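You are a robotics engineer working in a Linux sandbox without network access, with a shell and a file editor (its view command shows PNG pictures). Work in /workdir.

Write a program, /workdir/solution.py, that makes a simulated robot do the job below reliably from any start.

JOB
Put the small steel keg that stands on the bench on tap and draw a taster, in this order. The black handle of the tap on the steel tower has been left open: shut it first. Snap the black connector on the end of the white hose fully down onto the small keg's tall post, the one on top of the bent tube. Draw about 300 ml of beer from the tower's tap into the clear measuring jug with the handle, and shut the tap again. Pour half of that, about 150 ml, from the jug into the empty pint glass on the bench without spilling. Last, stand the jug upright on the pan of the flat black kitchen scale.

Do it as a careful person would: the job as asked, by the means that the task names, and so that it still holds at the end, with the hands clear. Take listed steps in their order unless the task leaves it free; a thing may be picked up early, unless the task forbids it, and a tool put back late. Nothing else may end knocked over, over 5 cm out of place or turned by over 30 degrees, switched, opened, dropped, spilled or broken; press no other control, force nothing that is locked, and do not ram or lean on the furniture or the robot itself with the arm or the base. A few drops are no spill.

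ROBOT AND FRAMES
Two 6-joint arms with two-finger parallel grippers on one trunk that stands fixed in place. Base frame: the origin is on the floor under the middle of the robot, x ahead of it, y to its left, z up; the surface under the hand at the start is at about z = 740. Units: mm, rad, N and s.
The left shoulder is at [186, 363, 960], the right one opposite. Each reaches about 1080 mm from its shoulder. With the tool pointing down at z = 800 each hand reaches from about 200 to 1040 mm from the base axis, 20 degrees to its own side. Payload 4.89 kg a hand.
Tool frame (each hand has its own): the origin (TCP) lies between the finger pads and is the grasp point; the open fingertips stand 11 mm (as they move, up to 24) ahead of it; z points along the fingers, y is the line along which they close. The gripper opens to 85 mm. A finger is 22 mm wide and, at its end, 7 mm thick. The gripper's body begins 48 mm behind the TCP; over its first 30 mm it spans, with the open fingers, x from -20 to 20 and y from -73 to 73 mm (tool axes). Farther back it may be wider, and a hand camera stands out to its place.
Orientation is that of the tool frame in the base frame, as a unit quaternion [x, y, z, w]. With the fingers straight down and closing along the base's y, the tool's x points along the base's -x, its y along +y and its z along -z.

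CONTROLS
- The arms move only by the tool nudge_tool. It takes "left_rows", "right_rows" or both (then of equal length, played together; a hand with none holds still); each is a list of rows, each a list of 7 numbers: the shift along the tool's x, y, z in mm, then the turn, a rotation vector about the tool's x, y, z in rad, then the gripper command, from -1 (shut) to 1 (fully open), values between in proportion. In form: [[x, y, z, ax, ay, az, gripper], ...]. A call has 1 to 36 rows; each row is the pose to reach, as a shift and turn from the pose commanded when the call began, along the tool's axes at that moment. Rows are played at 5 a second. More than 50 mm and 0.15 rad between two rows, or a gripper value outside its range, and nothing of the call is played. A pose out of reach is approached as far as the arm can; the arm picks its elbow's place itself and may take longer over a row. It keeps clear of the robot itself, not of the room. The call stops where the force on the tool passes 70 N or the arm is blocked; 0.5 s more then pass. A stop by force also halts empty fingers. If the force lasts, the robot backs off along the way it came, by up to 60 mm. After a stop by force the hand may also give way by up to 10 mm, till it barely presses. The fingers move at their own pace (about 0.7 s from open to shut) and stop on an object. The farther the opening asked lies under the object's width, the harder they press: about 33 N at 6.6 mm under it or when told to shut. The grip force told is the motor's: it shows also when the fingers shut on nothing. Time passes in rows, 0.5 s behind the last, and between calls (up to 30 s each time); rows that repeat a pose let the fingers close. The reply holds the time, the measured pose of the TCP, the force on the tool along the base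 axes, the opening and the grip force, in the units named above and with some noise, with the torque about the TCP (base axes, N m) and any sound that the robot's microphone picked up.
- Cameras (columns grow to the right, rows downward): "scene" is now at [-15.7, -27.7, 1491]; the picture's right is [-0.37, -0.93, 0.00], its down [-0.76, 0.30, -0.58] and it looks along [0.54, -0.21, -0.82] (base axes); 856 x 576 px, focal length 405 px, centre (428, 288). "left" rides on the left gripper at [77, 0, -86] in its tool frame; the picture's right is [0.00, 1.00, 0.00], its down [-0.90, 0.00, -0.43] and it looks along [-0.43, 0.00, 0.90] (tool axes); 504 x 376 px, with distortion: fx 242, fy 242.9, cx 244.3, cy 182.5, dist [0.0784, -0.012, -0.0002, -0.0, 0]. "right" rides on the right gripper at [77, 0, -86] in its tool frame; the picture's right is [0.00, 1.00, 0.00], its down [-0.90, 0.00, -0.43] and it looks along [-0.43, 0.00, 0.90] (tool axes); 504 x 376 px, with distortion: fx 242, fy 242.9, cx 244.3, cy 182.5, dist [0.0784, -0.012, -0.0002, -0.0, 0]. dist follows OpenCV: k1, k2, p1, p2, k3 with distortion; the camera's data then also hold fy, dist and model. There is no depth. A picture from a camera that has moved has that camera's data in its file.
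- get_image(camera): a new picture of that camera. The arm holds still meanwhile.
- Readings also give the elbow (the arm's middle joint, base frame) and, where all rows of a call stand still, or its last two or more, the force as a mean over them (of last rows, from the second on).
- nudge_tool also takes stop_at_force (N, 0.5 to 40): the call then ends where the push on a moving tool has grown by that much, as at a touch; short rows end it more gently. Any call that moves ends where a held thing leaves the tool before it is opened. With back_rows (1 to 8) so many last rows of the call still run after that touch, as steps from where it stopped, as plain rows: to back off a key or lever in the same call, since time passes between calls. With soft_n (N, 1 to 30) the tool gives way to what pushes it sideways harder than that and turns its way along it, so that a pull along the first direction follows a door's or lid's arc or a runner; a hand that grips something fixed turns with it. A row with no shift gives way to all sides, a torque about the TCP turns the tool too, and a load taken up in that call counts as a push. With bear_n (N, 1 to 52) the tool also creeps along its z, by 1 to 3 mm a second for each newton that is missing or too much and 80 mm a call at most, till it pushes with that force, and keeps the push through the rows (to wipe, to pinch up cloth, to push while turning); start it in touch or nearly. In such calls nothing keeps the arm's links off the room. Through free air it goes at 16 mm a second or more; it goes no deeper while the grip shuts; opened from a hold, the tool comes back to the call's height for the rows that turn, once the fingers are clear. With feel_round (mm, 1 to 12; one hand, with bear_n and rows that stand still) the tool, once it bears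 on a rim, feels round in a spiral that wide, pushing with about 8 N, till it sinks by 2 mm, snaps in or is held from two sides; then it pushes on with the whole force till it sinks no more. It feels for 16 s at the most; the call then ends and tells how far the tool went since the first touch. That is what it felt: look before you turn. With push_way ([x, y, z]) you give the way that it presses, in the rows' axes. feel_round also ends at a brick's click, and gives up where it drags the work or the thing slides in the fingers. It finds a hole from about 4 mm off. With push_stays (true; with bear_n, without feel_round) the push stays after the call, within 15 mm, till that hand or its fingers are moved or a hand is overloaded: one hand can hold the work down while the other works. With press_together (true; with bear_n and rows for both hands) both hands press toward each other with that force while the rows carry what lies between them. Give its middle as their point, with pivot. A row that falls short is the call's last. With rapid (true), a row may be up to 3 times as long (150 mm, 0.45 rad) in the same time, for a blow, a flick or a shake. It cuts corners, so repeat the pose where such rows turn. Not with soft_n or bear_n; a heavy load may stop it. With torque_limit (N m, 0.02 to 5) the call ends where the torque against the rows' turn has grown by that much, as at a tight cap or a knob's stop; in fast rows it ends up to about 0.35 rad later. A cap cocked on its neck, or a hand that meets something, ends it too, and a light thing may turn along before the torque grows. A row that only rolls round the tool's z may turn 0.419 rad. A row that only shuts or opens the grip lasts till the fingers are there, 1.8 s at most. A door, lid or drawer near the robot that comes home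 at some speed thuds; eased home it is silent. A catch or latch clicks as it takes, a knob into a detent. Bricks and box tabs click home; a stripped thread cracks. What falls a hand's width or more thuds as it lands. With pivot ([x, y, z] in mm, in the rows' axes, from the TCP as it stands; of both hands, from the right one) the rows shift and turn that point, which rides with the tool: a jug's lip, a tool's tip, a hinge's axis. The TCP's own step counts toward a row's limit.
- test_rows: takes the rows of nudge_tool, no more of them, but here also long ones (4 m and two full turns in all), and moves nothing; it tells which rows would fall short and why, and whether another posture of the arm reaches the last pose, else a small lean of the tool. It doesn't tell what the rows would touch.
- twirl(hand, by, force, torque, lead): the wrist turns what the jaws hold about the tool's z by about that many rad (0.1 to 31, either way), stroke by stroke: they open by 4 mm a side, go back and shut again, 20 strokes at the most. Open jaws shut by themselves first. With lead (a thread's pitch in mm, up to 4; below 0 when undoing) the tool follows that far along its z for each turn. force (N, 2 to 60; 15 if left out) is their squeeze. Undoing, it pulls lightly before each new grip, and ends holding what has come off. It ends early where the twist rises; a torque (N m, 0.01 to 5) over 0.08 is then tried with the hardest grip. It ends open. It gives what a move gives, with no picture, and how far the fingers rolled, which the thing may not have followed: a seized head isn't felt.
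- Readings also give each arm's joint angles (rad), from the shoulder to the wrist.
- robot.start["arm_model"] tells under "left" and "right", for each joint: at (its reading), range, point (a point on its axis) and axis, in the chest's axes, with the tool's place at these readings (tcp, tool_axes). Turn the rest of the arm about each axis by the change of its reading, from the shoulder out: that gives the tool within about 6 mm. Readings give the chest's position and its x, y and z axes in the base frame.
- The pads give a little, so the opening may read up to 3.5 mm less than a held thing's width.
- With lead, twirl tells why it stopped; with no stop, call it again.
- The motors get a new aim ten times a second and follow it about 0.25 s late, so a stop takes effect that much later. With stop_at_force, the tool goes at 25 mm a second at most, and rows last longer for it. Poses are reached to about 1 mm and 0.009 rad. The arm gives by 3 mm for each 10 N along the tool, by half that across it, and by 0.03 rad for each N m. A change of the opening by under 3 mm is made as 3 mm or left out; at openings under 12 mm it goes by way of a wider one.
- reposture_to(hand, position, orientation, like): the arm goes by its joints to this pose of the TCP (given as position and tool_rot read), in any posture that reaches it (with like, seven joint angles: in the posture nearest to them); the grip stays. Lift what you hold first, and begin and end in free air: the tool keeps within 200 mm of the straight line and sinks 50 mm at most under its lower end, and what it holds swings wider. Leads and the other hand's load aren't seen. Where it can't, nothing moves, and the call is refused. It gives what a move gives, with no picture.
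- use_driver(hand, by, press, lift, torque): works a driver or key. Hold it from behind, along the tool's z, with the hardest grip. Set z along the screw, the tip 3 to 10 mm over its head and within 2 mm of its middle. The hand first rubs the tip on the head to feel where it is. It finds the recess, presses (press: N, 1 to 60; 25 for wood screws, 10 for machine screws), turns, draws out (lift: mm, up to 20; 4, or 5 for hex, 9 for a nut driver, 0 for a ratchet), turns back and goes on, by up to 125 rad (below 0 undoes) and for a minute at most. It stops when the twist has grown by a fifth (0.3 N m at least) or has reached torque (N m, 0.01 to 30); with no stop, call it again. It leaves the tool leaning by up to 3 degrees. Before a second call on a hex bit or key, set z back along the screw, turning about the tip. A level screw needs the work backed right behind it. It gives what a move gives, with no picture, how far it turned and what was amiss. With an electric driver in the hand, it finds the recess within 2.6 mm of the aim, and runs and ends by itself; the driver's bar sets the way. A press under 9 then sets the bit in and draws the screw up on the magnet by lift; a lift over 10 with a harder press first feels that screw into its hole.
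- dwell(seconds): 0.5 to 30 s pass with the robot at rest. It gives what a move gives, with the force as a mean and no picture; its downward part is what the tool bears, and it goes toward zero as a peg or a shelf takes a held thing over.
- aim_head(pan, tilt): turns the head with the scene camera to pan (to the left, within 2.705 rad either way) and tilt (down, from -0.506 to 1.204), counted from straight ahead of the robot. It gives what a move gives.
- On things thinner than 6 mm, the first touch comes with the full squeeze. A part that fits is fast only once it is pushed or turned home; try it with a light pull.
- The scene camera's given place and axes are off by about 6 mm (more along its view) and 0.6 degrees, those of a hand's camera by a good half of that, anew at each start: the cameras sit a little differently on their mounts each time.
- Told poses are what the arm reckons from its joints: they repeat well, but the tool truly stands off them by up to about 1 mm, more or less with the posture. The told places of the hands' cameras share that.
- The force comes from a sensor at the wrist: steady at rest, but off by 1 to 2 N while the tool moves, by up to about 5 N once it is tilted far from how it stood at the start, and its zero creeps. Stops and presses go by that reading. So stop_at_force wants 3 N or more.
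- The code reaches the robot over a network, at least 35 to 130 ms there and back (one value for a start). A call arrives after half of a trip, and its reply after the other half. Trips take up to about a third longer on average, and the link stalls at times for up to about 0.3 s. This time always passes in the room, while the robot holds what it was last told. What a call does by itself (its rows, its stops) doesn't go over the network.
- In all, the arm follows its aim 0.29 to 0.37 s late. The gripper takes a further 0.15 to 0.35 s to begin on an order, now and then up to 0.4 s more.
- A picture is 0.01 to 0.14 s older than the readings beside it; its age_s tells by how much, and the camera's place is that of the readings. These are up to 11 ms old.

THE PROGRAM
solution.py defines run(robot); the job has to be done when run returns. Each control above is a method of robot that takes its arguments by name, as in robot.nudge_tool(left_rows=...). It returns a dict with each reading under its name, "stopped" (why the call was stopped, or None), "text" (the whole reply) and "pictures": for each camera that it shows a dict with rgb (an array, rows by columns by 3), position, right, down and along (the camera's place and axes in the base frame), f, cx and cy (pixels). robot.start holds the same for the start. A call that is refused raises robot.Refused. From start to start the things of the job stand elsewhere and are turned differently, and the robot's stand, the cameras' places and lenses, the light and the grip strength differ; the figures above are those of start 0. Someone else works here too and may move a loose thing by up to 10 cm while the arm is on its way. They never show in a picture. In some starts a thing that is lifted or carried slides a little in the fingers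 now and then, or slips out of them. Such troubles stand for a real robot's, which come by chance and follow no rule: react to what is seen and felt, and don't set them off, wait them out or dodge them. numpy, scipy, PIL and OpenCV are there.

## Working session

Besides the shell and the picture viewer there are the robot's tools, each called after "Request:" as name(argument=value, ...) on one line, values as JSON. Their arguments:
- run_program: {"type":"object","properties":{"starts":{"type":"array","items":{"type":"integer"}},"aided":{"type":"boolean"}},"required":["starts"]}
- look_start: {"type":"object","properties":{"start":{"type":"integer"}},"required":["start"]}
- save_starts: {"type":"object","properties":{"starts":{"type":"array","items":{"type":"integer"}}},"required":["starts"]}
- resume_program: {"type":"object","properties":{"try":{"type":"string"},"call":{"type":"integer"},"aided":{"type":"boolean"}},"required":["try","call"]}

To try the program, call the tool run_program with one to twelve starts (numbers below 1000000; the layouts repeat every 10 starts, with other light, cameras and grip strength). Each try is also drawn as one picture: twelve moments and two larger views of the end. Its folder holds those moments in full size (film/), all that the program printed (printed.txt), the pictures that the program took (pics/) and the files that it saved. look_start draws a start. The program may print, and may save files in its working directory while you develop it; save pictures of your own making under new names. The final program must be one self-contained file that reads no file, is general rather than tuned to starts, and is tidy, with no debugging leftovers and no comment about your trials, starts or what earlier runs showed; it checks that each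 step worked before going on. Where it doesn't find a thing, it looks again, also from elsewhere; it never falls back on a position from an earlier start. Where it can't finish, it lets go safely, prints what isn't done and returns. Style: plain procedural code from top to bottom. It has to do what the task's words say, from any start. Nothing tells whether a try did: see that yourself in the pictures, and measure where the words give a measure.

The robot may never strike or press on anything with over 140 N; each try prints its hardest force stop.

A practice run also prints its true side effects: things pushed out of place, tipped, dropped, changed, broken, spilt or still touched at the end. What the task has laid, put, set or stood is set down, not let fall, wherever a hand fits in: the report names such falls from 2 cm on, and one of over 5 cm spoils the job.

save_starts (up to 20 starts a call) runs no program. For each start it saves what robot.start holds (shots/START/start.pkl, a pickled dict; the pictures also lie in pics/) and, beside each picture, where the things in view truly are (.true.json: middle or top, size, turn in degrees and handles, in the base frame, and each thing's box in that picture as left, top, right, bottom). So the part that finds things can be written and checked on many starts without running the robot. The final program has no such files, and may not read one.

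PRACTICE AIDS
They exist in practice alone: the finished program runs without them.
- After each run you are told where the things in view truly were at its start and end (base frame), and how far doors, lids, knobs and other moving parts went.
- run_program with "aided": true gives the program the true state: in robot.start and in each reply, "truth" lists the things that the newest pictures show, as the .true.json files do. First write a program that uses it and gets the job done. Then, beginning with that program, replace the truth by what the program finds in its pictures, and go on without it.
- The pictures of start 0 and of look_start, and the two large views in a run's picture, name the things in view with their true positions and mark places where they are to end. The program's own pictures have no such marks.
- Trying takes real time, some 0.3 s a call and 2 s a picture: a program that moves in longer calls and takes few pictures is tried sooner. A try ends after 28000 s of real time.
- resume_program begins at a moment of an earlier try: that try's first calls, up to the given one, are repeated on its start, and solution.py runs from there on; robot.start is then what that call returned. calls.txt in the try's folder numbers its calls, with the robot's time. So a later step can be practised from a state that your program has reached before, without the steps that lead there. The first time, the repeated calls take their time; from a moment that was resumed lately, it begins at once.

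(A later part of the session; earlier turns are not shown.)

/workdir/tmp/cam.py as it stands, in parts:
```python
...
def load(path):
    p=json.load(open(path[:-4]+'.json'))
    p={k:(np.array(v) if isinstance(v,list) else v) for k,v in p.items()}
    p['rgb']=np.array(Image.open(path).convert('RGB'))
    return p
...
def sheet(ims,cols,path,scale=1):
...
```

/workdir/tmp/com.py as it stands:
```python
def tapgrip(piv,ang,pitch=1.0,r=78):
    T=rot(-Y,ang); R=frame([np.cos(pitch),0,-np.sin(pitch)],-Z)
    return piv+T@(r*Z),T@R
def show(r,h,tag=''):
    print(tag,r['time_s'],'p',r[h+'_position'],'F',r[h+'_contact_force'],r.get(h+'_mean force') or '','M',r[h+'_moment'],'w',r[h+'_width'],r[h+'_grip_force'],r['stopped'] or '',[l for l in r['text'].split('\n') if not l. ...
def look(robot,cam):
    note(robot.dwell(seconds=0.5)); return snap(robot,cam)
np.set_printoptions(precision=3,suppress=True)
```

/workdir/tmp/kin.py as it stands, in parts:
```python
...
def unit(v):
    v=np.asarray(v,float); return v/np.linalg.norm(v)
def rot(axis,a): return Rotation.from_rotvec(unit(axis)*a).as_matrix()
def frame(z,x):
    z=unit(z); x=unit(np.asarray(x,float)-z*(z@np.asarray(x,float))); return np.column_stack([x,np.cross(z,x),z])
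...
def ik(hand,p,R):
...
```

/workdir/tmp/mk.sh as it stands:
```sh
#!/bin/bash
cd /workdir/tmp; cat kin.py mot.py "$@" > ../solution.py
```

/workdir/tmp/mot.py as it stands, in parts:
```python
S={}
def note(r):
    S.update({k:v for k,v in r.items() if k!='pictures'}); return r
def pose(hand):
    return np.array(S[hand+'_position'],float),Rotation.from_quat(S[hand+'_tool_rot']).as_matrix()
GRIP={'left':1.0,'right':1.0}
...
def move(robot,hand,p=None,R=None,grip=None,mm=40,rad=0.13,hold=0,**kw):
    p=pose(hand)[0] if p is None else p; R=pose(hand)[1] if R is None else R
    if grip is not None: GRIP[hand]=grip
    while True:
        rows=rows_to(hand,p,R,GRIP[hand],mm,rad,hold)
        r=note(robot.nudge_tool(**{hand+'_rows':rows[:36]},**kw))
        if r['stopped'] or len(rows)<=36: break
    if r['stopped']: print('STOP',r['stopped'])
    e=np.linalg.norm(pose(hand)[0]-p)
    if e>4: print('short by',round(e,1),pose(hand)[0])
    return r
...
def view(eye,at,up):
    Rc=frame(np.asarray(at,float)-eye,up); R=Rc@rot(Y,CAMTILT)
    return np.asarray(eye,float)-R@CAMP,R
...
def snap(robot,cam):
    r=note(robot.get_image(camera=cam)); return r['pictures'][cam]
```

View /workdir/tmp/v.png

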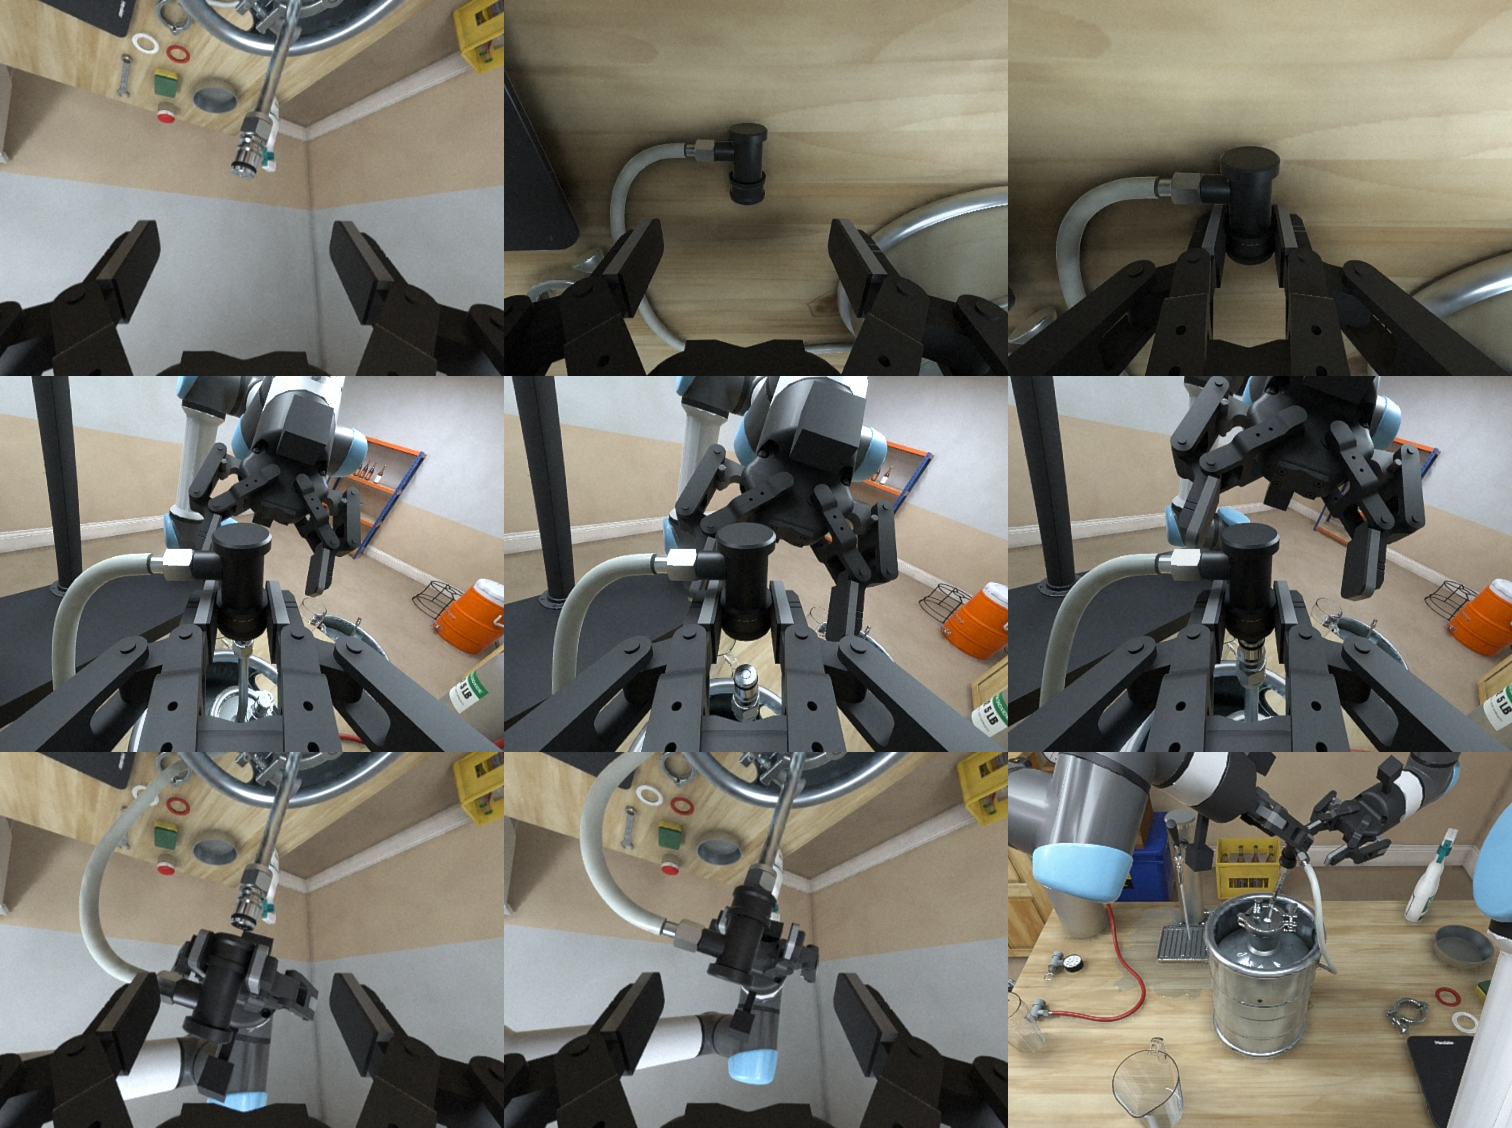

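```bash
cd /workdir/tmp; cat >> com.py <<'E'
def weigh(robot,h,tag='',t=3):
    note(robot.dwell(seconds=0.5)); r=note(robot.dwell(seconds=t)); print('W',tag,r['time_s'],r[h+'_mean force'],r[h+'_moment'],r[h+'_width']); return np.array(r[h+'_mean force'])
def truth(robot,names=('measuring jug',),cam='scene'):
    r=note(robot.get_image(camera=cam))
    T=r.get('truth',[]); T=T['things'] if isinstance(T,dict) else T
    for t in T:
        if t['name'] in names: print('   T',{k:v for k,v in t.items() if k not in('box','size')})
def heading(a): return np.array([np.cos(a),np.sin(a),0])
def tap_set(robot,piv,a0,a1):
    p,R=tapgrip(piv,np.radians(a0))
    move(robot,'left',p-70*R[:,2],R,grip=0.3); move(robot,'left',p,R,hold=1); move(robot,'left',p,R,grip=-1,hold=1)
    for a in np.linspace(a0,a1,3)[1:]: move(robot,'left',*tapgrip(piv,np.radians(a)))
    move(robot,'left',grip=0.3); p,R=pose('left'); move(robot,'left',p-70*R[:,2])
def connect(robot,off):
    al=np.radians(5); R=frame([np.sin(al),0,-np.cos(al)],-X); p=np.array([387,-251,766.2])+off
    move(robot,'right',[360,-280,1300],frame(-Z,-X))
    move(robot,'right',p-50*R[:,2],R,grip=0.0,hold=2)
    move(robot,'right',p,R,mm=10,hold=2); move(robot,'right',p,R,grip=-1,hold=2)
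    mouth=R.T@(np.array([401.5,-251,752.5])+off-p)
    u=unit([-0.23,-0.17,0.96]); top=np.array([483.7,-67.7,1180])+29*u+off
    R2=frame(-u,rot(Z,-np.radians(50))@-Y)@frame(X,-Y).T@R
    move(robot,'right',[420,-280,1000]+off,R); move(robot,'right',[480,-230,1230]+off,R2)
    move(robot,'right',top+45*u-R2@mouth,R2,hold=2); move(robot,'right',top+8*u-R2@mouth,R2,hold=2)
    r=note(robot.nudge_tool(right_rows=[[0,0,0,0,0,0,-1]]*10,bear_n=21,feel_round=5,push_way=[float(v) for v in R2.T@-u])); show(r,'right','feel')
    p,R=pose('right'); print('depth',(top-p-R@mouth)@u)
    move(robot,'right',grip=0.2,hold=2); move(robot,'right',p-60*R[:,2]); move(robot,'right',[400,-450,1300],frame(-Z,-X))
E
cat > e4.py <<'E'
def run(robot):
    note(robot.start)
    piv=np.array([820,150,1023.])
    move(robot,'left',[560,200,1200],tapgrip(piv,0.56)[1])
    tap_set(robot,piv,32,-1)
    move(robot,'left',[450,250,1250],frame(-Z,-X))
    connect(robot,np.zeros(3))
    a=np.radians(-3); ax=np.array([295,171,740.])-15.5*heading(a)
    def hold(ax,a): return ax+92*heading(a)+[0,0,117],frame(-Z,heading(a))
    p,R=hold(ax,a); print(ik('left',p,R))
    q=[q for q in ik('left',p+[0,0,150],R) if q[4]>0 and abs(q[0])<2][0]
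    move(robot,'left',[400,250,1150],frame(-Z,Y)); move(robot,'left',p+[0,0,150],R); look(robot,'left')
    move(robot,'left',p+[0,0,60],R,grip=0.3); look(robot,'left')
    move(robot,'left',p,R,mm=15,hold=2); w0=weigh(robot,'left','free')
    show(move(robot,'left',p,R,grip=-1,hold=2),'left','shut'); truth(robot)
    move(robot,'left',p+[0,0,20],R,mm=10); weigh(robot,'left','empty'); truth(robot); look(robot,'left')
    move(robot,'left',p+[0,0,120],R); weigh(robot,'left','empty')
    move(robot,'left',*hold(np.array([500,250,900.]),np.radians(75)),rad=0.1); truth(robot)
    b=np.radians(150); tray=np.array([772,150,760.])
    move(robot,'left',*hold(np.array([660,200,800.]),b),rad=0.1); truth(robot)
    move(robot,'left',*hold(tray+[0,0,15],b),mm=25); weigh(robot,'left','empty'); truth(robot)
    show(move(robot,'left',*hold(tray-[0,0,10],b),mm=3,stop_at_force=4),'left','set'); truth(robot)
    show(move(robot,'left',grip=0.3,hold=2),'left','open'); weigh(robot,'left','free'); truth(robot)
    p,R=pose('left'); move(robot,'left',p+[0,0,60]); move(robot,'left',p+[-60,30,200])
    p,R=tapgrip(piv,0)
    move(robot,'left',p-70*R[:,2],R,grip=0.3); move(robot,'left',p,R,hold=1); move(robot,'left',p,R,grip=-1,hold=1)
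    for a in (16,32): show(move(robot,'left',*tapgrip(piv,np.radians(a))),'left',a)
    truth(robot,['tap handle']); note(robot.dwell(seconds=7)); snap(robot,'scene'); snap(robot,'left')
    for a in (16,-1): show(move(robot,'left',*tapgrip(piv,np.radians(a))),'left',a)
    move(robot,'left',grip=0.3); p,R=pose('left'); move(robot,'left',p-70*R[:,2])
    move(robot,'left',*view(np.array([560,220,930.]),[772,150,810],-Z),grip=1); look(robot,'left'); truth(robot)
    move(robot,'left',*view(np.array([600,210,1050.]),[772,150,830],-Z)); look(robot,'left')
    p,R=hold(tray,b)
    move(robot,'left',p+[0,0,100],R,grip=0.3); look(robot,'left'); move(robot,'left',p,R,mm=15,hold=2); weigh(robot,'left','free')
    show(move(robot,'left',p,R,grip=-1,hold=2),'left','shut')
    move(robot,'left',p+[0,0,15],R,mm=5); weigh(robot,'left','full'); truth(robot); weigh(robot,'left','full'); look(robot,'left')
    move(robot,'left',*hold(np.array([660,200,790.]),b),mm=20); weigh(robot,'left','full'); truth(robot)
    move(robot,'left',*hold(np.array([500,250,850.]),b),mm=20); weigh(robot,'left','full'); truth(robot); weigh(robot,'left','full',10); truth(robot)
E
./mk.sh com.py e4.py
```

```text
(no output)
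```

Request:
run_program(starts=[1], aided=true)

```text
start 1: the program ran to its end; ended at 195 s after 104 calls; force stops 0; side effects: jug is still touched; picture: runs/006_start1/film.png
truly, at the start (base frame, mm): tap handle middle [788.0, 150.0, 1074.0], turned to 32.0 degrees (shut 0.0, open 32.0); small keg beer post middle [480.0, -70.0, 1194.0], turned to 0.0 degrees (shut 0.0, open 180.0); measuring jug middle [295.0, 171.0, 812.0], turned -3.0 degrees; pint glass middle [437.0, 501.0, 815.0], turned 180.0 degrees; kitchen scale pan top [358.0, -470.0, 758.0], turned -90.0 degrees; small keg gas post middle [516.0, -32.0, 1081.0], turned to 0.0 degrees (shut 0.0, open 180.0); small keg clamp middle [492.0, -45.0, 1057.0], turned -98.0 degrees; small keg clamp swing bolt middle [507.0, -91.0, 1057.0], turned to 0.1 degrees (shut 0.0, open 95.0); small keg clamp jaw middle [530.0, -48.0, 1057.0], turned to -0.2 degrees (shut 0.0, open 115.0); small keg clamp wing nut middle [538.0, -96.0, 1057.0], turned to 4.8 degrees (shut 0.0, open 2520.0); small keg cap middle [508.0, -45.0, 983.0], turned 0.0 degrees
truly, at the end (base frame, mm): tap handle middle [820.0, 150.0, 1083.0], turned to -0.0 degrees (shut 0.0, open 32.0); small keg beer post middle [480.0, -70.0, 1194.0], turned to 0.0 degrees (shut 0.0, open 180.0); measuring jug middle [486.0, 257.0, 920.0], turned 150.0 degrees; pint glass middle [437.0, 501.0, 815.0], turned 180.0 degrees; kitchen scale pan top [358.0, -470.0, 758.0], turned -90.0 degrees; grey gas disconnect middle [529.0, 500.0, 753.0], turned -90.0 degrees; red gas hose middle [698.0, 353.0, 813.0]; grey gas disconnect collar middle [546.0, 515.0, 753.0], slid to -0.0 (shut 0.0, open 4.0); small keg clamp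 middle [492.0, -45.0, 1057.0], turned -98.0 degrees; small keg cap middle [508.0, -45.0, 983.0], turned 0.0 degrees; small keg gas post middle [516.0, -32.0, 1081.0], turned to 0.0 degrees (shut 0.0, open 180.0); small keg middle [509.0, -45.0, 898.0], turned 0.0 degrees; small keg clamp jaw middle [530.0, -48.0, 1057.0], turned to -0.2 degrees (shut 0.0, open 115.0); small keg clamp swing bolt middle [507.0, -91.0, 1057.0], turned to 0.2 degrees (shut 0.0, open 95.0); small keg clamp wing nut middle [538.0, -96.0, 1057.0], turned to 5.5 degrees (shut 0.0, open 2520.0); drip tray grate middle [765.0, 150.0, 751.0], turned -90.0 degrees
truly, parts that move: tap handle turns from 0 (shut) to 32 (open) degrees: 32 at the start, -0 to 32 on the way, -0 at the end; small keg beer post turns from 0 (shut) to 180 (open) degrees: 0 at the start, 0 to 0 on the way, 0 at the end; small keg gas post turns from 0 (shut) to 180 (open) degrees: 0 at the start, 0 to 0 on the way, 0 at the end; small keg clamp swing bolt turns from 0 (shut) to 95 (open) degrees: 0.1 at the start, 0.1 to 0.2 on the way, 0.2 at the end; small keg clamp jaw turns from 0 (shut) to 115 (open) degrees: -0.2 at the start, -0.2 to -0.2 on the way, -0.2 at the end; small keg clamp wing nut turns from 0 (shut) to 2520 (open) degrees: 4.8 at the start, 4.8 to 5.5 on the way, 5.5 at the end; regulator knob turns from 0 (shut) to 300 (open) degrees: 0 at the start, 0 to 0 on the way, 0 at the end; gas shut-off lever turns from 0 (shut) to 90 (open) degrees: 0 at the start, 0 to 0 on the way, 0 at the end
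n the row's line, as far along as the tool got ["stopped in row 9 (left hand): the force on the tool changed by as much as was asked; the commanded pose now lies on the row's line, as far along as the tool got"]
   T {'name': 'measuring jug', 'centre': [758.0, 158.0, 831.0], 'yaw': 150.0, 'tilt': 0, 'foot_top_z': [758.0, 903.0], 'handles': [[689.0, 198.0, 838.0]]}
open 109.3 p [692.7, 196.4, 875.2] F [0.0, 0.1, 0.4] [0.12, -0.21, 0.19] M [-0.02, -0.02, 0.01] w 55.3 0.0  
W free 114.0 [0.15, -0.05, 0.31] [0.0, 0.01, 0.0] 55.3
   T {'name': 'measuring jug', 'centre': [758.0, 158.0, 830.0], 'yaw': 150.0, 'tilt': 0, 'foot_top_z': [758.0, 903.0], 'handles': [[689.0, 199.0, 838.0]]}
16 123.9 p [799.5, 149.9, 1098.1] F [2.9, -0.6, -1.1]  M [-0.03, -0.42, -0.02] w 18.8 37.5  
32 125.2 p [779.4, 149.8, 1089.7] F [5.1, -0.2, -1.5]  M [0.12, -0.51, 0.41] w 18.8 37.5  
   T {'name': 'tap handle', 'centre': [789.0, 150.0, 1074.0], 'handles': [[783.0, 150.0, 1084.0]], 'moves': 'turns', 'axis': [0.0, -1.0, 0.0], 'pivot': [820.0, 150.0, 1023.0], 'now': 31.4, 'shut_open': [0.0, 32.0]}
16 134.4 p [798.0, 149.7, 1098.3] F [-0.6, 0.7, -1.7]  M [0.02, -0.45, 0.21] w 18.8 37.1  
-1 135.7 p [820.4, 149.9, 1101.5] F [-2.8, -1.2, -0.9]  M [0.31, -0.07, 0.31] w 18.8 37.1  
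   T {'name': 'measuring jug', 'centre': [758.0, 158.0, 830.0], 'yaw': 150.0, 'tilt': 0, 'foot_top_z': [758.0, 903.0], 'handles': [[689.0, 199.0, 838.0]]}
W free 155.0 [0.22, -0.15, 0.5] [0.01, 0.05, 0.0] 55.3
shut 156.9 p [692.3, 196.1, 876.9] F [1.4, -0.3, 0.7] [1.13, -0.38, 0.67] M [0.0, 0.12, 0.01] w 22.0 38.2  
W full 163.1 [0.36, -0.02, -2.34] [0.07, 0.19, -0.03] 22.0
   T {'name': 'measuring jug', 'centre': [757.0, 157.0, 845.0], 'yaw': 150.0, 'tilt': 0, 'foot_top_z': [772.0, 918.0], 'handles': [[688.0, 198.0, 853.0]]}
W full 167.9 [0.37, -0.05, -2.35] [0.1, 0.19, -0.03] 22.0
W full 176.0 [0.63, -0.26, -1.68] [0.12, 0.24, -0.01] 22.0
   T {'name': 'measuring jug', 'centre': [647.0, 207.0, 860.0], 'yaw': 150.0, 'tilt': 1, 'foot_top_z': [787.0, 934.0], 'handles': [[577.0, 248.0, 867.0]]}
W full 183.3 [0.45, -0.65, -2.14] [0.16, 0.18, -0.01] 22.0
   T {'name': 'measuring jug', 'centre': [486.0, 257.0, 920.0], 'yaw': 150.0, 'tilt': 0, 'foot_top_z': [847.0, 993.0], 'handles': [[416.0, 298.0, 928.0]]}
W full 195.0 [0.44, -0.66, -2.18] [0.15, 0.19, -0.01] 22.0
   T {'name': 'measuring jug', 'centre': [486.0, 257.0, 920.0], 'yaw': 150.0, 'tilt': 0, 'foot_top_z': [847.0, 993.0], 'handles': [[416.0, 298.0, 928.0]]}
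```

```bash
cd /workdir/tmp; head -24 ../runs/006_start1/printed.txt | cut -c1-420; ls ../runs/006_start1/pics/*.png | xargs -n1 basename | tr '\n' ' '; tail -5 ../runs/006_start1/calls.txt; python3 -c "
from cam import *
import glob
fs=sorted(glob.glob('../runs/006_start1/pics/*.png'))[3:]
h=[f for f in fs if 'scene' not in f]; s=[f for f in fs if 'scene' in f]
z=lambda f:cv2.resize(load(f)['rgb'][110:298,250:502],None,fx=2,fy=2,interpolation=cv2.INTER_CUBIC)
sheet([load(h[i])['rgb'] for i in (1,2,4,5,7)]+[z(s[-5]),z(s[-4]),z(s[-3]),load(s[-1])['rgb'][50:426,100:604]],3,'v.png')"
```

```text
feel 52.1 p [480.5, -90.6, 1221.2] F [-0.5, -0.8, 7.1] [-2.91, -0.28, 8.06] M [-0.15, -0.13, 0.04] w 26.4 38.1  ['the right tool went since the first touch: [-1.7, -4.7, -2.1]']
depth -0.6184844589896387
[array([ 0.342,  0.023,  2.365,  2.388,  1.571, -2.852]), array([ 0.342,  0.424,  1.833, -0.885, -1.571,  0.289])]
W free 75.9 [0.76, -0.16, 0.27] [0.06, 0.09, 0.0] 55.7
shut 77.9 p [370.8, 166.8, 856.5] F [0.2, -0.2, 0.8] [0.19, -0.27, 0.47] M [0.03, 0.04, 0.02] w 22.0 38.0  
   T {'name': 'measuring jug', 'centre': [295.0, 172.0, 813.0], 'yaw': -4.0, 'tilt': 0, 'foot_top_z': [740.0, 885.0], 'handles': [[375.0, 167.0, 820.0]]}
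W empty 84.0 [0.48, -0.04, -2.37] [-0.03, -0.06, -0.01] 22.0
   T {'name': 'measuring jug', 'centre': [296.0, 171.0, 833.0], 'yaw': -3.0, 'tilt': 0, 'foot_top_z': [760.0, 905.0], 'handles': [[376.0, 167.0, 840.0]]}
W empty 91.2 [0.19, -0.25, -2.01] [0.04, -0.13, -0.02] 22.0
   T {'name': 'measuring jug', 'centre': [504.0, 266.0, 968.0], 'yaw': 74.0, 'tilt': 3, 'foot_top_z': [890.0, 1045.0], 'handles': [[526.0, 343.0, 980.0]]}
   T {'name': 'measuring jug', 'centre': [645.0, 207.0, 869.0], 'yaw': 150.0, 'tilt': 3, 'foot_top_z': [792.0, 947.0], 'handles': [[576.0, 248.0, 881.0]]}
W empty 105.0 [0.18, 0.07, -1.63] [0.08, 0.13, -0.01] 22.0
   T {'name': 'measuring jug', 'centre': [757.0, 159.0, 844.0], 'yaw': 150.0, 'tilt': 3, 'foot_top_z': [767.0, 921.0], 'handles': [[688.0, 199.0, 855.0]]}
STOP stopped in row 9 (left hand): the force on the tool changed by as much as was asked; the commanded pose now lies on the row's line, as far along as the tool got
short by 8.0 [692.6 196.4 875. ]
set 107.5 p [692.6, 196.4, 875.0] F [0.1, -0.7, -1.3]  M [0.13, 0.1, -0.01] w 22.0 38.0 stopped in row 9 (left hand): the force on the tool changed by as much as was asked; the commanded pose now lies on the row's line, as far along as the tool got ["stopped in row 9 (left hand): the force on the tool changed by as much as was asked; the commanded pose now lies on the row's line, as far along as the tool got"]
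   T {'name': 'measuring jug', 'centre': [758.0, 158.0, 831.0], 'yaw': 150.0, 'tilt': 0, 'foot_top_z': [758.0, 903.0], 'handles': [[689.0, 198.0, 838.0]]}
open 109.3 p [692.7, 196.4, 875.2] F [0.0, 0.1, 0.4] [0.12, -0.21, 0.19] M [-0.02, -0.02, 0.01] w 55.3 0.0  
W free 114.0 [0.15, -0.05, 0.31] [0.0, 0.01, 0.0] 55.3
   T {'name': 'measuring jug', 'centre': [758.0, 158.0, 830.0], 'yaw': 150.0, 'tilt': 0, 'foot_top_z': [758.0, 903.0], 'handles': [[689.0, 199.0, 838.0]]}
16 123.9 p [799.5, 149.9, 1098.1] F [2.9, -0.6, -1.1]  M [-0.03, -0.42, -0.02] w 18.8 37.5  
32 125.2 p [779.4, 149.8, 1089.7] F [5.1, -0.2, -1.5]  M [0.12, -0.51, 0.41] w 18.8 37.5  
   T {'name': 'tap handle', 'centre': [789.0, 150.0, 1074.0], 'handles': [[783.0, 150.0, 1084.0]], 'moves': 'turns', 'axis': [0.0, -1.0, 0.0], 'pivot': [820.0, 150.0, 1023.0], 'now': 31.4, 'shut_open': [0.0, 32.0]}
16 134.4 p [798.0, 149.7, 1098.3] F [-0.6, 0.7, -1.7]  M [0.02, -0.45, 0.21] w 18.8 37.1  
000_left.png 000_right.png 000_scene.png 033_left.png 036_left.png 043_scene.png 048_scene.png 050_left.png 056_scene.png 058_scene.png 063_scene.png 065_scene.png 070_scene.png 079_scene.png 082_scene.png 083_left.png 091_left.png 092_scene.png 095_left.png 098_left.png 108_scene.png 112_left.png 117_scene.png 121_scene.png 125_scene.png 100 183.3 s dwell
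101 183.3 s get_image
102 184.4 s dwell
103 195.0 s dwell
104 195.1 s get_image
```

View /workdir/tmp/v.png

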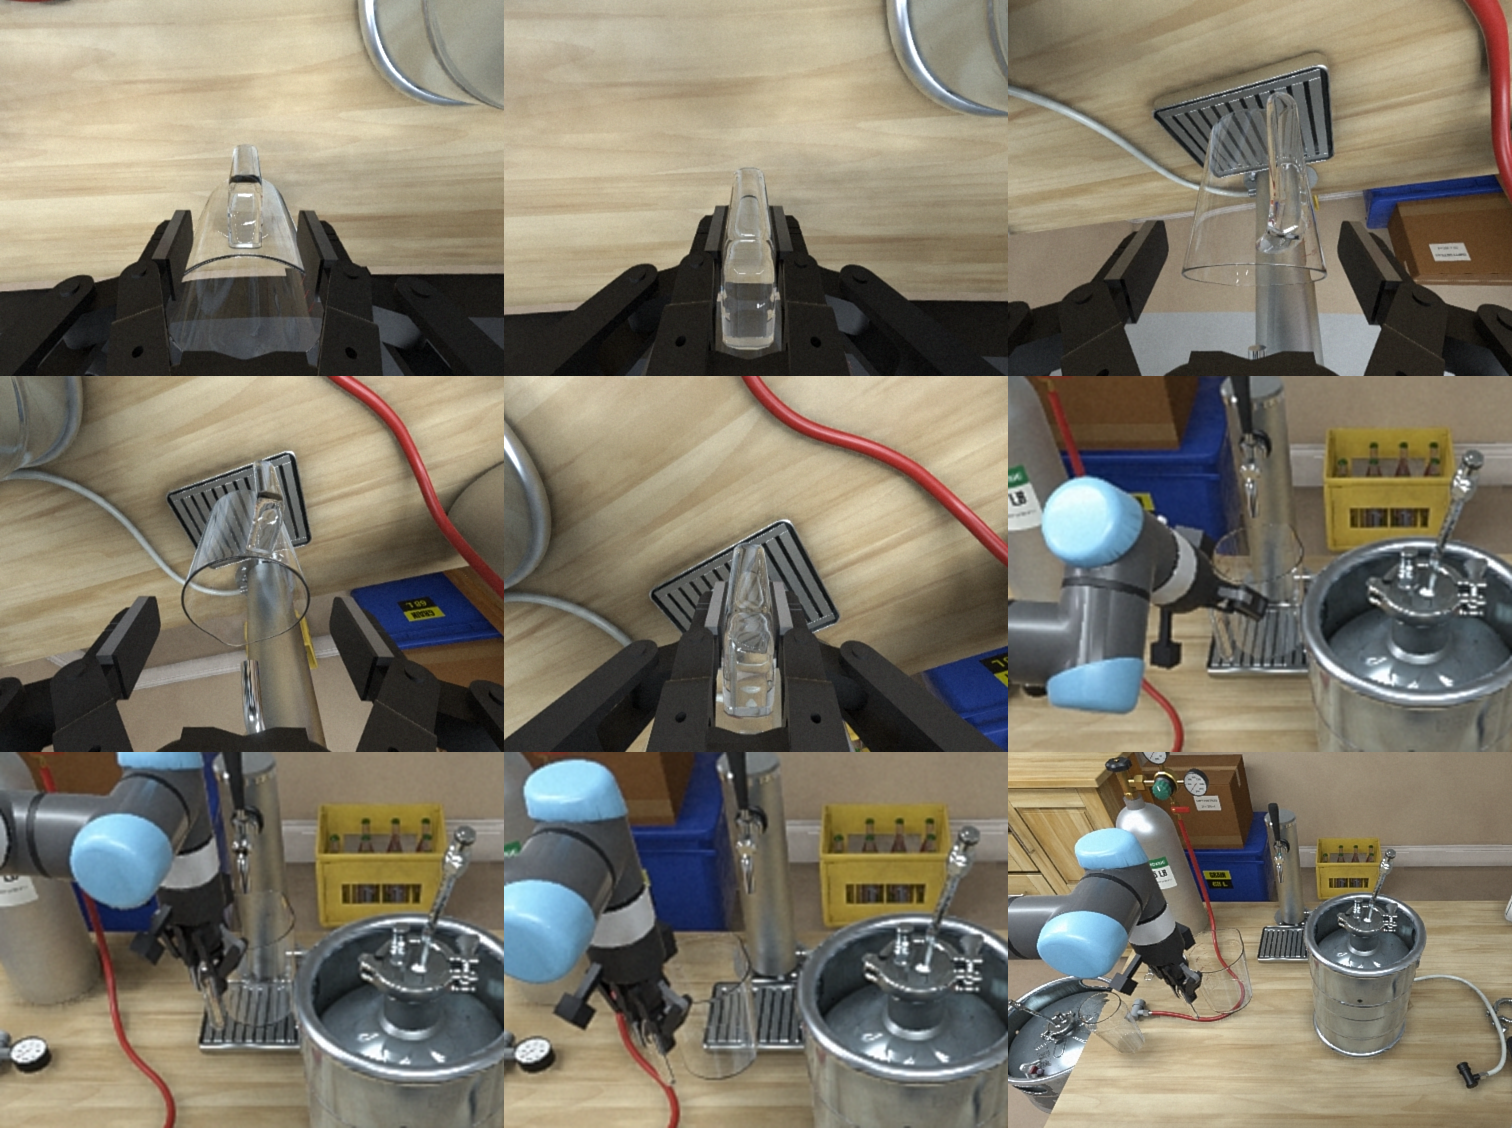

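```bash
cd /workdir/tmp; sed -n 12,22p ../runs/006_start1/calls.txt | tr '\n' ';'; cat > e5.py <<'E'
def run(robot):
    note(robot.start); GRIP['right']=-1
    al=np.radians(5); R=frame([np.sin(al),0,-np.cos(al)],-X); p=np.array([387,-251,766.2])
    mouth=R.T@(np.array([401.5,-251,752.5])-p)
    u=unit([-0.23,-0.17,0.96]); top=np.array([483.7,-67.7,1180])+29*u
    R2=frame(-u,rot(Z,-np.radians(50))@-Y)@frame(X,-Y).T@R
    e1=R2[:,1]; e2=np.cross(u,e1)
    for off in [(0,0),(2,0),(-2,0),(0,2),(0,-2),(3.5,0),(-3.5,0),(0,3.5),(0,-3.5),(5,0),(-5,0),(0,5),(0,-5)]:
        o=off[0]*e1+off[1]*e2
        move(robot,'right',top+o+10*u-R2@mouth,R2,hold=2); move(robot,'right',top+o+8*u-R2@mouth,R2,hold=2)
        F0=np.array(S['right_contact_force']); out=[]
        for d in (0,4,8,12,16):
            r=move(robot,'right',top+o-d*u-R2@mouth,R2,mm=2,hold=1)
            p,R=pose('right'); F=np.array(r['right_contact_force'])-F0; m=p+R@mouth-top
            out.append('d%.1f(%.1f,%.1f) F%.0f(%.0f,%.0f)'%(-m@u,m@e1,m@e2,F@u,F@e1,F@e2))
            if F@u>17 or -m@u>10: break
        print(off,' | '.join(out),S['right_width'])
        move(robot,'right',top+o+10*u-R2@mouth,R2,mm=5)
    move(robot,'right',top+8*u-R2@mouth,R2,hold=2)
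    r=note(robot.nudge_tool(right_rows=[[0,0,0,0,0,0,-1]]*20,bear_n=21,push_way=[float(v) for v in R2.T@-u])); show(r,'right','bear')
    p,R=pose('right'); print('depth',(top-p-R@mouth)@u)
    move(robot,'right',grip=0.2,hold=2); move(robot,'right',p-60*R[:,2]); move(robot,'right',[400,-450,1300],frame(-Z,-X))
    p=np.array([500,300,1100.]); R=frame(-Z,heading(2.6))
    move(robot,'left',p,R)
    for k in range(3):
        for d in (0,10):
            move(robot,'left',p+[0,0,d],R,mm=5); weigh(robot,'left',d,2)
    for k in range(3):
        for a in (50,65,75):
            move(robot,'left',p,R@rot(Y,np.radians(a)),rad=0.05); weigh(robot,'left','tilt%d'%a,2)
E
./mk.sh com.py e5.py
```

```text
12 23.5 s nudge_tool;13 25.5 s nudge_tool;14 27.4 s nudge_tool;15 30.7 s nudge_tool;16 32.6 s nudge_tool;17 34.0 s nudge_tool;18 52.1 s nudge_tool;19 54.6 s nudge_tool;20 55.7 s nudge_tool;21 59.1 s nudge_tool;22 62.4 s nudge_tool;
```

Request:
resume_program(try="006_start1", call=17)

```text
start 1: the program ran to its end; ended at 240 s after 126 calls; force stops 0; side effects: none; picture: runs/007_start1/film.png
truly, at the start (base frame, mm): tap handle middle [788.0, 150.0, 1074.0], turned to 32.0 degrees (shut 0.0, open 32.0); small keg beer post middle [480.0, -70.0, 1194.0], turned to 0.0 degrees (shut 0.0, open 180.0); measuring jug middle [295.0, 171.0, 812.0], turned -3.0 degrees; pint glass middle [437.0, 501.0, 815.0], turned 180.0 degrees; kitchen scale pan top [358.0, -470.0, 758.0], turned -90.0 degrees; small keg gas post middle [516.0, -32.0, 1081.0], turned to 0.0 degrees (shut 0.0, open 180.0); small keg clamp middle [492.0, -45.0, 1057.0], turned -98.0 degrees; small keg clamp swing bolt middle [507.0, -91.0, 1057.0], turned to 0.1 degrees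 (shut 0.0, open 95.0); small keg clamp jaw middle [530.0, -48.0, 1057.0], turned to -0.2 degrees (shut 0.0, open 115.0); small keg clamp wing nut middle [538.0, -96.0, 1057.0], turned to 4.8 degrees (shut 0.0, open 2520.0); small keg cap middle [508.0, -45.0, 983.0], turned 0.0 degrees
truly, at the end (base frame, mm): tap handle middle [819.0, 150.0, 1083.0], turned to 0.8 degrees (shut 0.0, open 32.0); small keg beer post middle [480.0, -70.0, 1194.0], turned to 0.0 degrees (shut 0.0, open 180.0); measuring jug middle [295.0, 171.0, 812.0], turned -3.0 degrees; pint glass middle [437.0, 501.0, 815.0], turned 180.0 degrees; kitchen scale pan top [358.0, -470.0, 758.0], turned -90.0 degrees; small keg gas post middle [516.0, -32.0, 1081.0], turned to 0.0 degrees (shut 0.0, open 180.0); regulator knob middle [825.0, 388.0, 1155.0], turned to 0.0 degrees (shut 0.0, open 300.0); small keg clamp middle [492.0, -45.0, 1057.0], turned -98.0 degrees; small keg clamp jaw middle [530.0, -48.0, 1057.0], turned to -0.2 degrees (shut 0.0, open 115.0); red gas hose middle [698.0, 353.0, 813.0]; gas shut-off lever middle [852.0, 374.0, 1101.0], turned to 0.0 degrees (shut 0.0, open 90.0); small keg cap middle [508.0, -45.0, 983.0], turned 0.0 degrees; black beer disconnect middle [425.0, -78.0, 1005.0], turned -68.0 degrees; small keg clamp swing bolt middle [507.0, -91.0, 1057.0], turned to 0.2 degrees (shut 0.0, open 95.0); small keg clamp wing nut middle [538.0, -96.0, 1057.0], turned to 6.6 degrees (shut 0.0, open 2520.0); black beer disconnect collar middle [423.0, -79.0, 982.0], slid to -0.0 (shut 0.0, open 4.0)
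truly, parts that move: tap handle turns from 0 (shut) to 32 (open) degrees: 32 at the start, 0.7 to 32 on the way, 0.8 at the end; small keg beer post turns from 0 (shut) to 180 (open) degrees: 0 at the start, 0 to 0 on the way, 0 at the end; small keg gas post turns from 0 (shut) to 180 (open) degrees: 0 at the start, 0 to 0 on the way, 0 at the end; small keg clamp swing bolt turns from 0 (shut) to 95 (open) degrees: 0.1 at the start, 0.1 to 0.2 on the way, 0.2 at the end; small keg clamp jaw turns from 0 (shut) to 115 (open) degrees: -0.2 at the start, -0.2 to -0.2 on the way, -0.2 at the end; small keg clamp wing nut turns from 0 (shut) to 2520 (open) degrees: 4.8 at the start, 4.8 to 6.6 on the way, 6.6 at the end; regulator knob turns from 0 (shut) to 300 (open) degrees: 0 at the start, 0 to 0 on the way, 0 at the end; gas shut-off lever turns from 0 (shut) to 90 (open) degrees: 0 at the start, 0 to 0 on the way, 0 at the end
6.4
short by 4.3 [ 480.   -85.6 1227.3]
short by 4.4 [ 483.3  -87.  1222.3]
(0, -2) d-0.8(-0.2,-1.5) F5(2,-1) | d-0.6(-0.2,-1.4) F19(2,-1) 26.4
short by 5.4 [ 483.3  -88.2 1226.5]
short by 4.3 [ 484.9  -83.8 1223.1]
(3.5, 0) d-0.6(3.2,-0.1) F3(1,-0) | d-0.4(3.2,-0.1) F20(1,-1) 26.4
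short by 5.7 [ 484.5  -83.6 1227.3]
short by 4.4 [ 479.4  -87.5 1221.2]
(-3.5, 0) d-0.6(-3.6,0.7) F3(0,1) | d-0.4(-3.7,0.6) F21(1,1) 26.4
short by 5.8 [ 479.5  -88.6 1225.1]
short by 4.3 [ 479.7  -82.6 1222.1]
(0, 3.5) d-0.6(0.2,4.0) F-0(0,0) | d-0.3(-0.2,4.1) F17(4,1) | d4.3(-0.3,5.0) F28(6,3) 26.0
short by 8.7 [ 481.8  -84.9 1223.7]
short by 4.4 [ 485.4  -87.9 1218.4]
(0, -3.5) d-0.5(-0.3,-3.6) F-1(1,0) | d2.7(0.4,-3.0) F7(3,0) | d3.6(-0.4,-3.6) F21(2,-1) 25.6
short by 5.6 [ 484.1  -88.8 1226.4]
short by 4.2 [ 487.1  -82.3 1219.6]
(5, 0) d-0.1(5.0,-0.4) F0(0,-0) | d3.6(4.8,-0.3) F2(0,-1) | d3.7(4.7,-0.3) F16(2,-2) | d9.2(4.9,0.0) F29(1,-3) 25.6
short by 7.6 [ 486.1  -82.1 1226. ]
short by 4.9 [ 477.9  -89.1 1221.1]
(-5, 0) d-1.3(-5.7,0.4) F6(-1,1) | d-1.0(-5.7,0.4) F24(-1,0) 25.6
short by 5.8 [ 479.1  -89.2 1225. ]
(0, 5) d-0.2(0.4,4.1) F0(0,0) | d4.1(-0.5,4.7) F0(1,0) | d8.2(0.1,5.3) F-0(0,-0) | d9.1(-0.2,5.8) F10(-1,-1) | d13.1(-0.5,6.4) F23(3,3) 25.6
short by 5.8 [ 480.2  -83.3 1226.6]
(0, -5) d-0.6(-0.1,-5.0) F-0(0,0) | d3.8(0.1,-4.7) F0(-0,0) | d8.4(0.5,-4.8) F1(-0,-0) | d8.8(-0.1,-4.5) F10(3,-1) | d13.4(-0.8,-5.7) F21(4,-3) 25.6
short by 5.4 [ 484.2  -89.3 1226.6]
bear 149.6 p [485.7, -83.7, 1209.2] F [-2.0, -1.8, 20.9] [-1.66, -1.05, 13.6] M [-0.12, 0.05, 0.11] w 25.6 38.1  
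depth 13.112592976101174
W 0 162.6 [0.25, -0.31, -0.29] [0.02, 0.04, -0.01] 85.1
W 10 167.6 [-0.11, -0.06, -0.93] [0.01, -0.02, -0.03] 85.1
W 0 172.3 [-0.09, -0.47, 0.2] [0.04, -0.05, 0.0] 85.1
W 10 177.1 [0.31, -0.55, -0.81] [0.09, 0.02, -0.03] 85.1
W 0 182.1 [0.52, -0.57, 0.12] [0.07, 0.09, -0.01] 85.1
W 10 187.1 [0.08, -0.08, -0.99] [-0.02, 0.04, -0.02] 85.1
W tilt50 195.1 [0.8, -0.94, 0.78] [0.05, 0.0, -0.18] 85.1
W tilt65 200.6 [1.11, -1.22, 1.21] [-0.01, -0.06, -0.2] 85.1
W tilt75 205.8 [1.22, -1.46, 1.31] [-0.08, -0.18, -0.25] 85.1
W tilt50 212.0 [0.74, -0.95, 0.61] [0.04, 0.02, -0.16] 85.1
W tilt65 217.7 [1.52, -1.27, 1.25] [-0.03, -0.07, -0.17] 85.1
W tilt75 222.8 [0.77, -1.13, 1.4] [-0.09, -0.17, -0.22] 85.1
W tilt50 229.0 [0.86, -1.19, 1.16] [0.05, -0.06, -0.21] 85.1
W tilt65 234.6 [1.04, -1.0, 1.24] [-0.02, -0.08, -0.19] 85.1
W tilt75 239.8 [1.69, -1.52, 1.28] [-0.04, -0.11, -0.18] 85.1
```

```bash
cd /workdir/tmp; grep -v "short by" ../runs/007_start1/printed.txt | head -6 | cut -c1-300; sed -i "s/    if e>4: print/    if e>12: print/" mot.py
```

```text
(0, 0) d-1.7(-0.4,-0.0) F6(-0,-2) | d-1.4(-0.3,0.1) F23(1,-3) 26.4
(2, 0) d-1.4(1.3,0.0) F5(1,0) | d-1.0(1.4,0.2) F23(1,-3) 26.4
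(-2, 0) d-1.0(-1.9,0.5) F2(-1,1) | d-0.8(-2.0,0.6) F21(0,-0) 26.4
(0, 2) d-0.8(0.1,2.3) F0(-1,-0) | d-0.5(-0.1,2.5) F20(5,-0) 26.4
(0, -2) d-0.8(-0.2,-1.5) F5(2,-1) | d-0.6(-0.2,-1.4) F19(2,-1) 26.4
(3.5, 0) d-0.6(3.2,-0.1) F3(1,-0) | d-0.4(3.2,-0.1) F20(1,-1) 26.4
```

```bash
cd /workdir/tmp; cat > e6.py <<'E'
def run(robot):
    note(robot.start); GRIP['right']=-1
    al=np.radians(5); R=frame([np.sin(al),0,-np.cos(al)],-X); p=np.array([387,-251,766.2])
    mouth=R.T@(np.array([401.5,-251,752.5])-p)
    u=unit([-0.23,-0.17,0.96]); top=np.array([483.7,-67.7,1180])+29*u
    R2=frame(-u,rot(Z,-np.radians(50))@-Y)@frame(X,-Y).T@R
    e1=R2[:,1]; e2=np.cross(u,e1); print(e1,e2)
    move(robot,'right',top+6*u-R2@mouth,R2,hold=2); look(robot,'right')
    move(robot,'left',[330,200,1250],frame(-Z,-X),grip=1)
    c=top+3*u
    eye=c+115*e2; move(robot,'left',*view(eye+80*e2,c+0*u,-u)); move(robot,'left',*view(eye,c,-u)); look(robot,'left')
    move(robot,'left',*view(eye+80*e2,c+0*u,-u))
    d=unit(e2+e1*np.sign(e1[1])*1.2)
    move(robot,'left',*view(c+200*d,c,-u)); move(robot,'left',*view(c+115*d,c,-u)); look(robot,'left')
    move(robot,'left',*view(c+200*d,c,-u)); move(robot,'left',*view(c+200*e2,c,-u))
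    move(robot,'right',top+60*u-R2@mouth,R2,hold=2)
    R3=rot(e1,-1.0*np.sign(np.cross(-u,e2)@-e1))@R2
    print(R3@R.T@X,e2)
    m=top+70*u; move(robot,'right',m-R3@mouth,R3)
    move(robot,'left',*view(m+115*e2,m,-u)); look(robot,'left')
E
./mk.sh com.py e6.py
```

```text
(no output)
```

Request:
resume_program(try="006_start1", call=17)

```text
start 1: the program ran to its end; ended at 59 s after 20 calls; force stops 0; side effects: beer disconnect collar is still touched; picture: runs/008_start1/film.png
truly, at the start (base frame, mm): tap handle middle [788.0, 150.0, 1074.0], turned to 32.0 degrees (shut 0.0, open 32.0); small keg beer post middle [480.0, -70.0, 1194.0], turned to 0.0 degrees (shut 0.0, open 180.0); measuring jug middle [295.0, 171.0, 812.0], turned -3.0 degrees; pint glass middle [437.0, 501.0, 815.0], turned 180.0 degrees; kitchen scale pan top [358.0, -470.0, 758.0], turned -90.0 degrees; small keg gas post middle [516.0, -32.0, 1081.0], turned to 0.0 degrees (shut 0.0, open 180.0); small keg clamp middle [492.0, -45.0, 1057.0], turned -98.0 degrees; small keg clamp swing bolt middle [507.0, -91.0, 1057.0], turned to 0.1 degrees (shut 0.0, open 95.0); small keg clamp jaw middle [530.0, -48.0, 1057.0], turned to -0.2 degrees (shut 0.0, open 115.0); small keg clamp wing nut middle [538.0, -96.0, 1057.0], turned to 4.8 degrees (shut 0.0, open 2520.0); small keg cap middle [508.0, -45.0, 983.0], turned 0.0 degrees
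truly, at the end (base frame, mm): small keg beer post middle [480.0, -70.0, 1194.0], turned to 0.0 degrees (shut 0.0, open 180.0); measuring jug middle [295.0, 171.0, 812.0], turned -3.0 degrees; pint glass middle [437.0, 501.0, 815.0], turned 180.0 degrees; black beer disconnect collar middle [467.0, -93.0, 1280.0], slid to -0.0 (shut 0.0, open 4.0); black beer disconnect middle [465.0, -116.0, 1282.0], turned -138.0 degrees; small keg gas post middle [516.0, -32.0, 1081.0], turned to 0.0 degrees (shut 0.0, open 180.0); small keg clamp swing bolt middle [507.0, -91.0, 1057.0], turned to 0.1 degrees (shut 0.0, open 95.0); small keg clamp middle [492.0, -45.0, 1057.0], turned -98.0 degrees; small keg clamp wing nut middle [538.0, -96.0, 1057.0], turned to 4.8 degrees (shut 0.0, open 2520.0); small keg clamp jaw middle [530.0, -48.0, 1057.0], turned to -0.2 degrees (shut 0.0, open 115.0); small keg cap middle [508.0, -45.0, 983.0], turned 0.0 degrees; beer line middle [612.0, -91.0, 946.0]; small keg middle [509.0, -45.0, 898.0], turned 0.0 degrees
truly, parts that move: tap handle turns from 0 (shut) to 32 (open) degrees: 32 at the start, 0.8 to 32 on the way, 0.8 at the end; small keg beer post turns from 0 (shut) to 180 (open) degrees: 0 at the start, 0 to 0 on the way, 0 at the end; small keg gas post turns from 0 (shut) to 180 (open) degrees: 0 at the start, 0 to 0 on the way, 0 at the end; small keg clamp swing bolt turns from 0 (shut) to 95 (open) degrees: 0.1 at the start, 0.1 to 0.1 on the way, 0.1 at the end; small keg clamp jaw turns from 0 (shut) to 115 (open) degrees: -0.2 at the start, -0.2 to -0.2 on the way, -0.2 at the end; small keg clamp wing nut turns from 0 (shut) to 2520 (open) degrees: 4.8 at the start, 4.8 to 4.8 on the way, 4.8 at the end; black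 beer disconnect collar slides from 0 (shut) to 4 (open) mm: -0 at the start, -0 to -0 on the way, -0 at the end; regulator knob turns from 0 (shut) to 300 (open) degrees: 0 at the start, 0 to 0 on the way, 0 at the end
[0.731 0.62  0.285] [-0.643  0.766 -0.018]
[-0.417  0.736 -0.533] [-0.643  0.766 -0.018]
```

```bash
cd /workdir/tmp; python3 -c "
from cam import *
import glob
fs=sorted(glob.glob('../runs/008_start1/pics/*.png'))
print([f.split('/')[-1] for f in fs])
fs=fs[-4:]
z=lambda f,y:cv2.resize((255*(load(f)['rgb'][y-100:y+100,244-63:244+63]/255.)**0.6).astype(np.uint8),None,fx=3,fy=3,interpolation=cv2.INTER_CUBIC)
sheet([z(fs[0],240),z(fs[1],182),z(fs[2],182),z(fs[3],182)],4,'v.png')"
```

```text
['027_right.png', '034_left.png', '040_left.png', '048_left.png']
```

View /workdir/tmp/v.png

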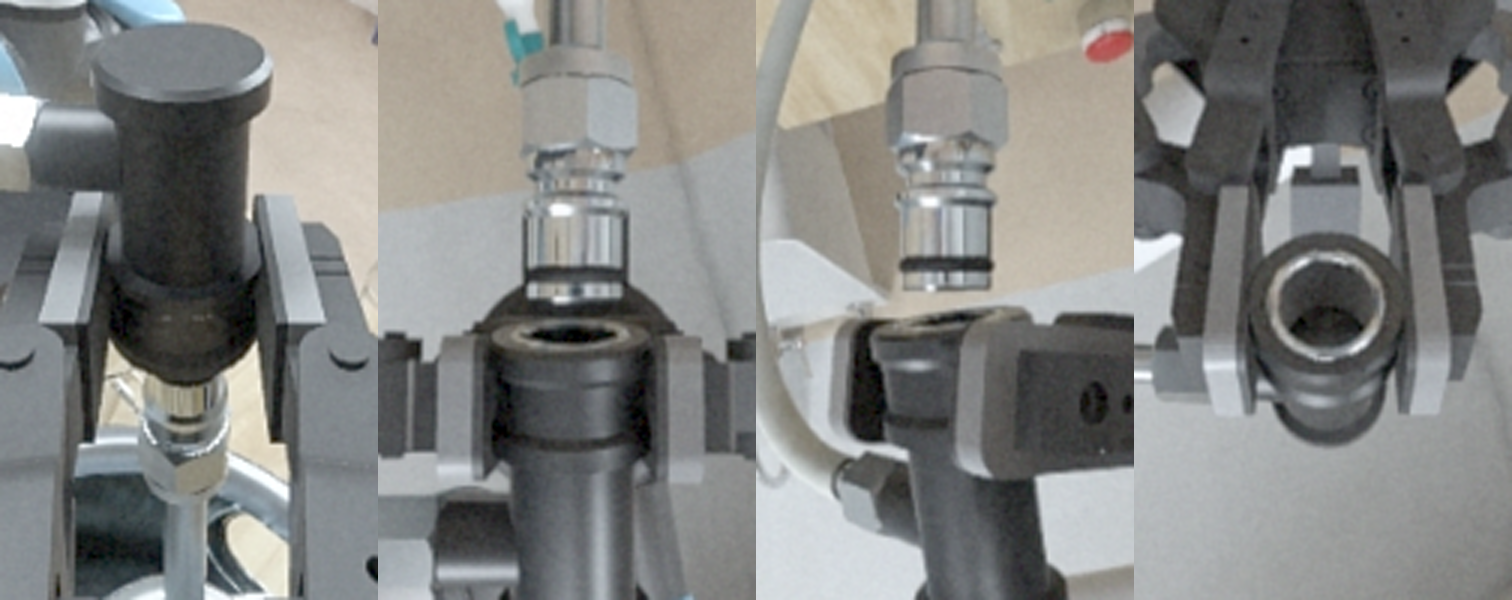

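```bash
cd /workdir/tmp; python3 -c "
from cam import *
fs=['../runs/005_start1/pics/%s_right.png'%n for n in ('021','025','034','041','059')]+['../runs/008_start1/pics/027_right.png']
z=lambda f,y:cv2.resize((255*(load(f)['rgb'][y-80:y+80,244-45:244+45]/255.)**0.5).astype(np.uint8),None,fx=3,fy=3,interpolation=cv2.INTER_CUBIC)
ims=[z(f,210) for f in fs]
for i in ims: i[::30,::4]=(0,255,255)
sheet(ims,6,'v.png')"
```

```text
(no output)
```

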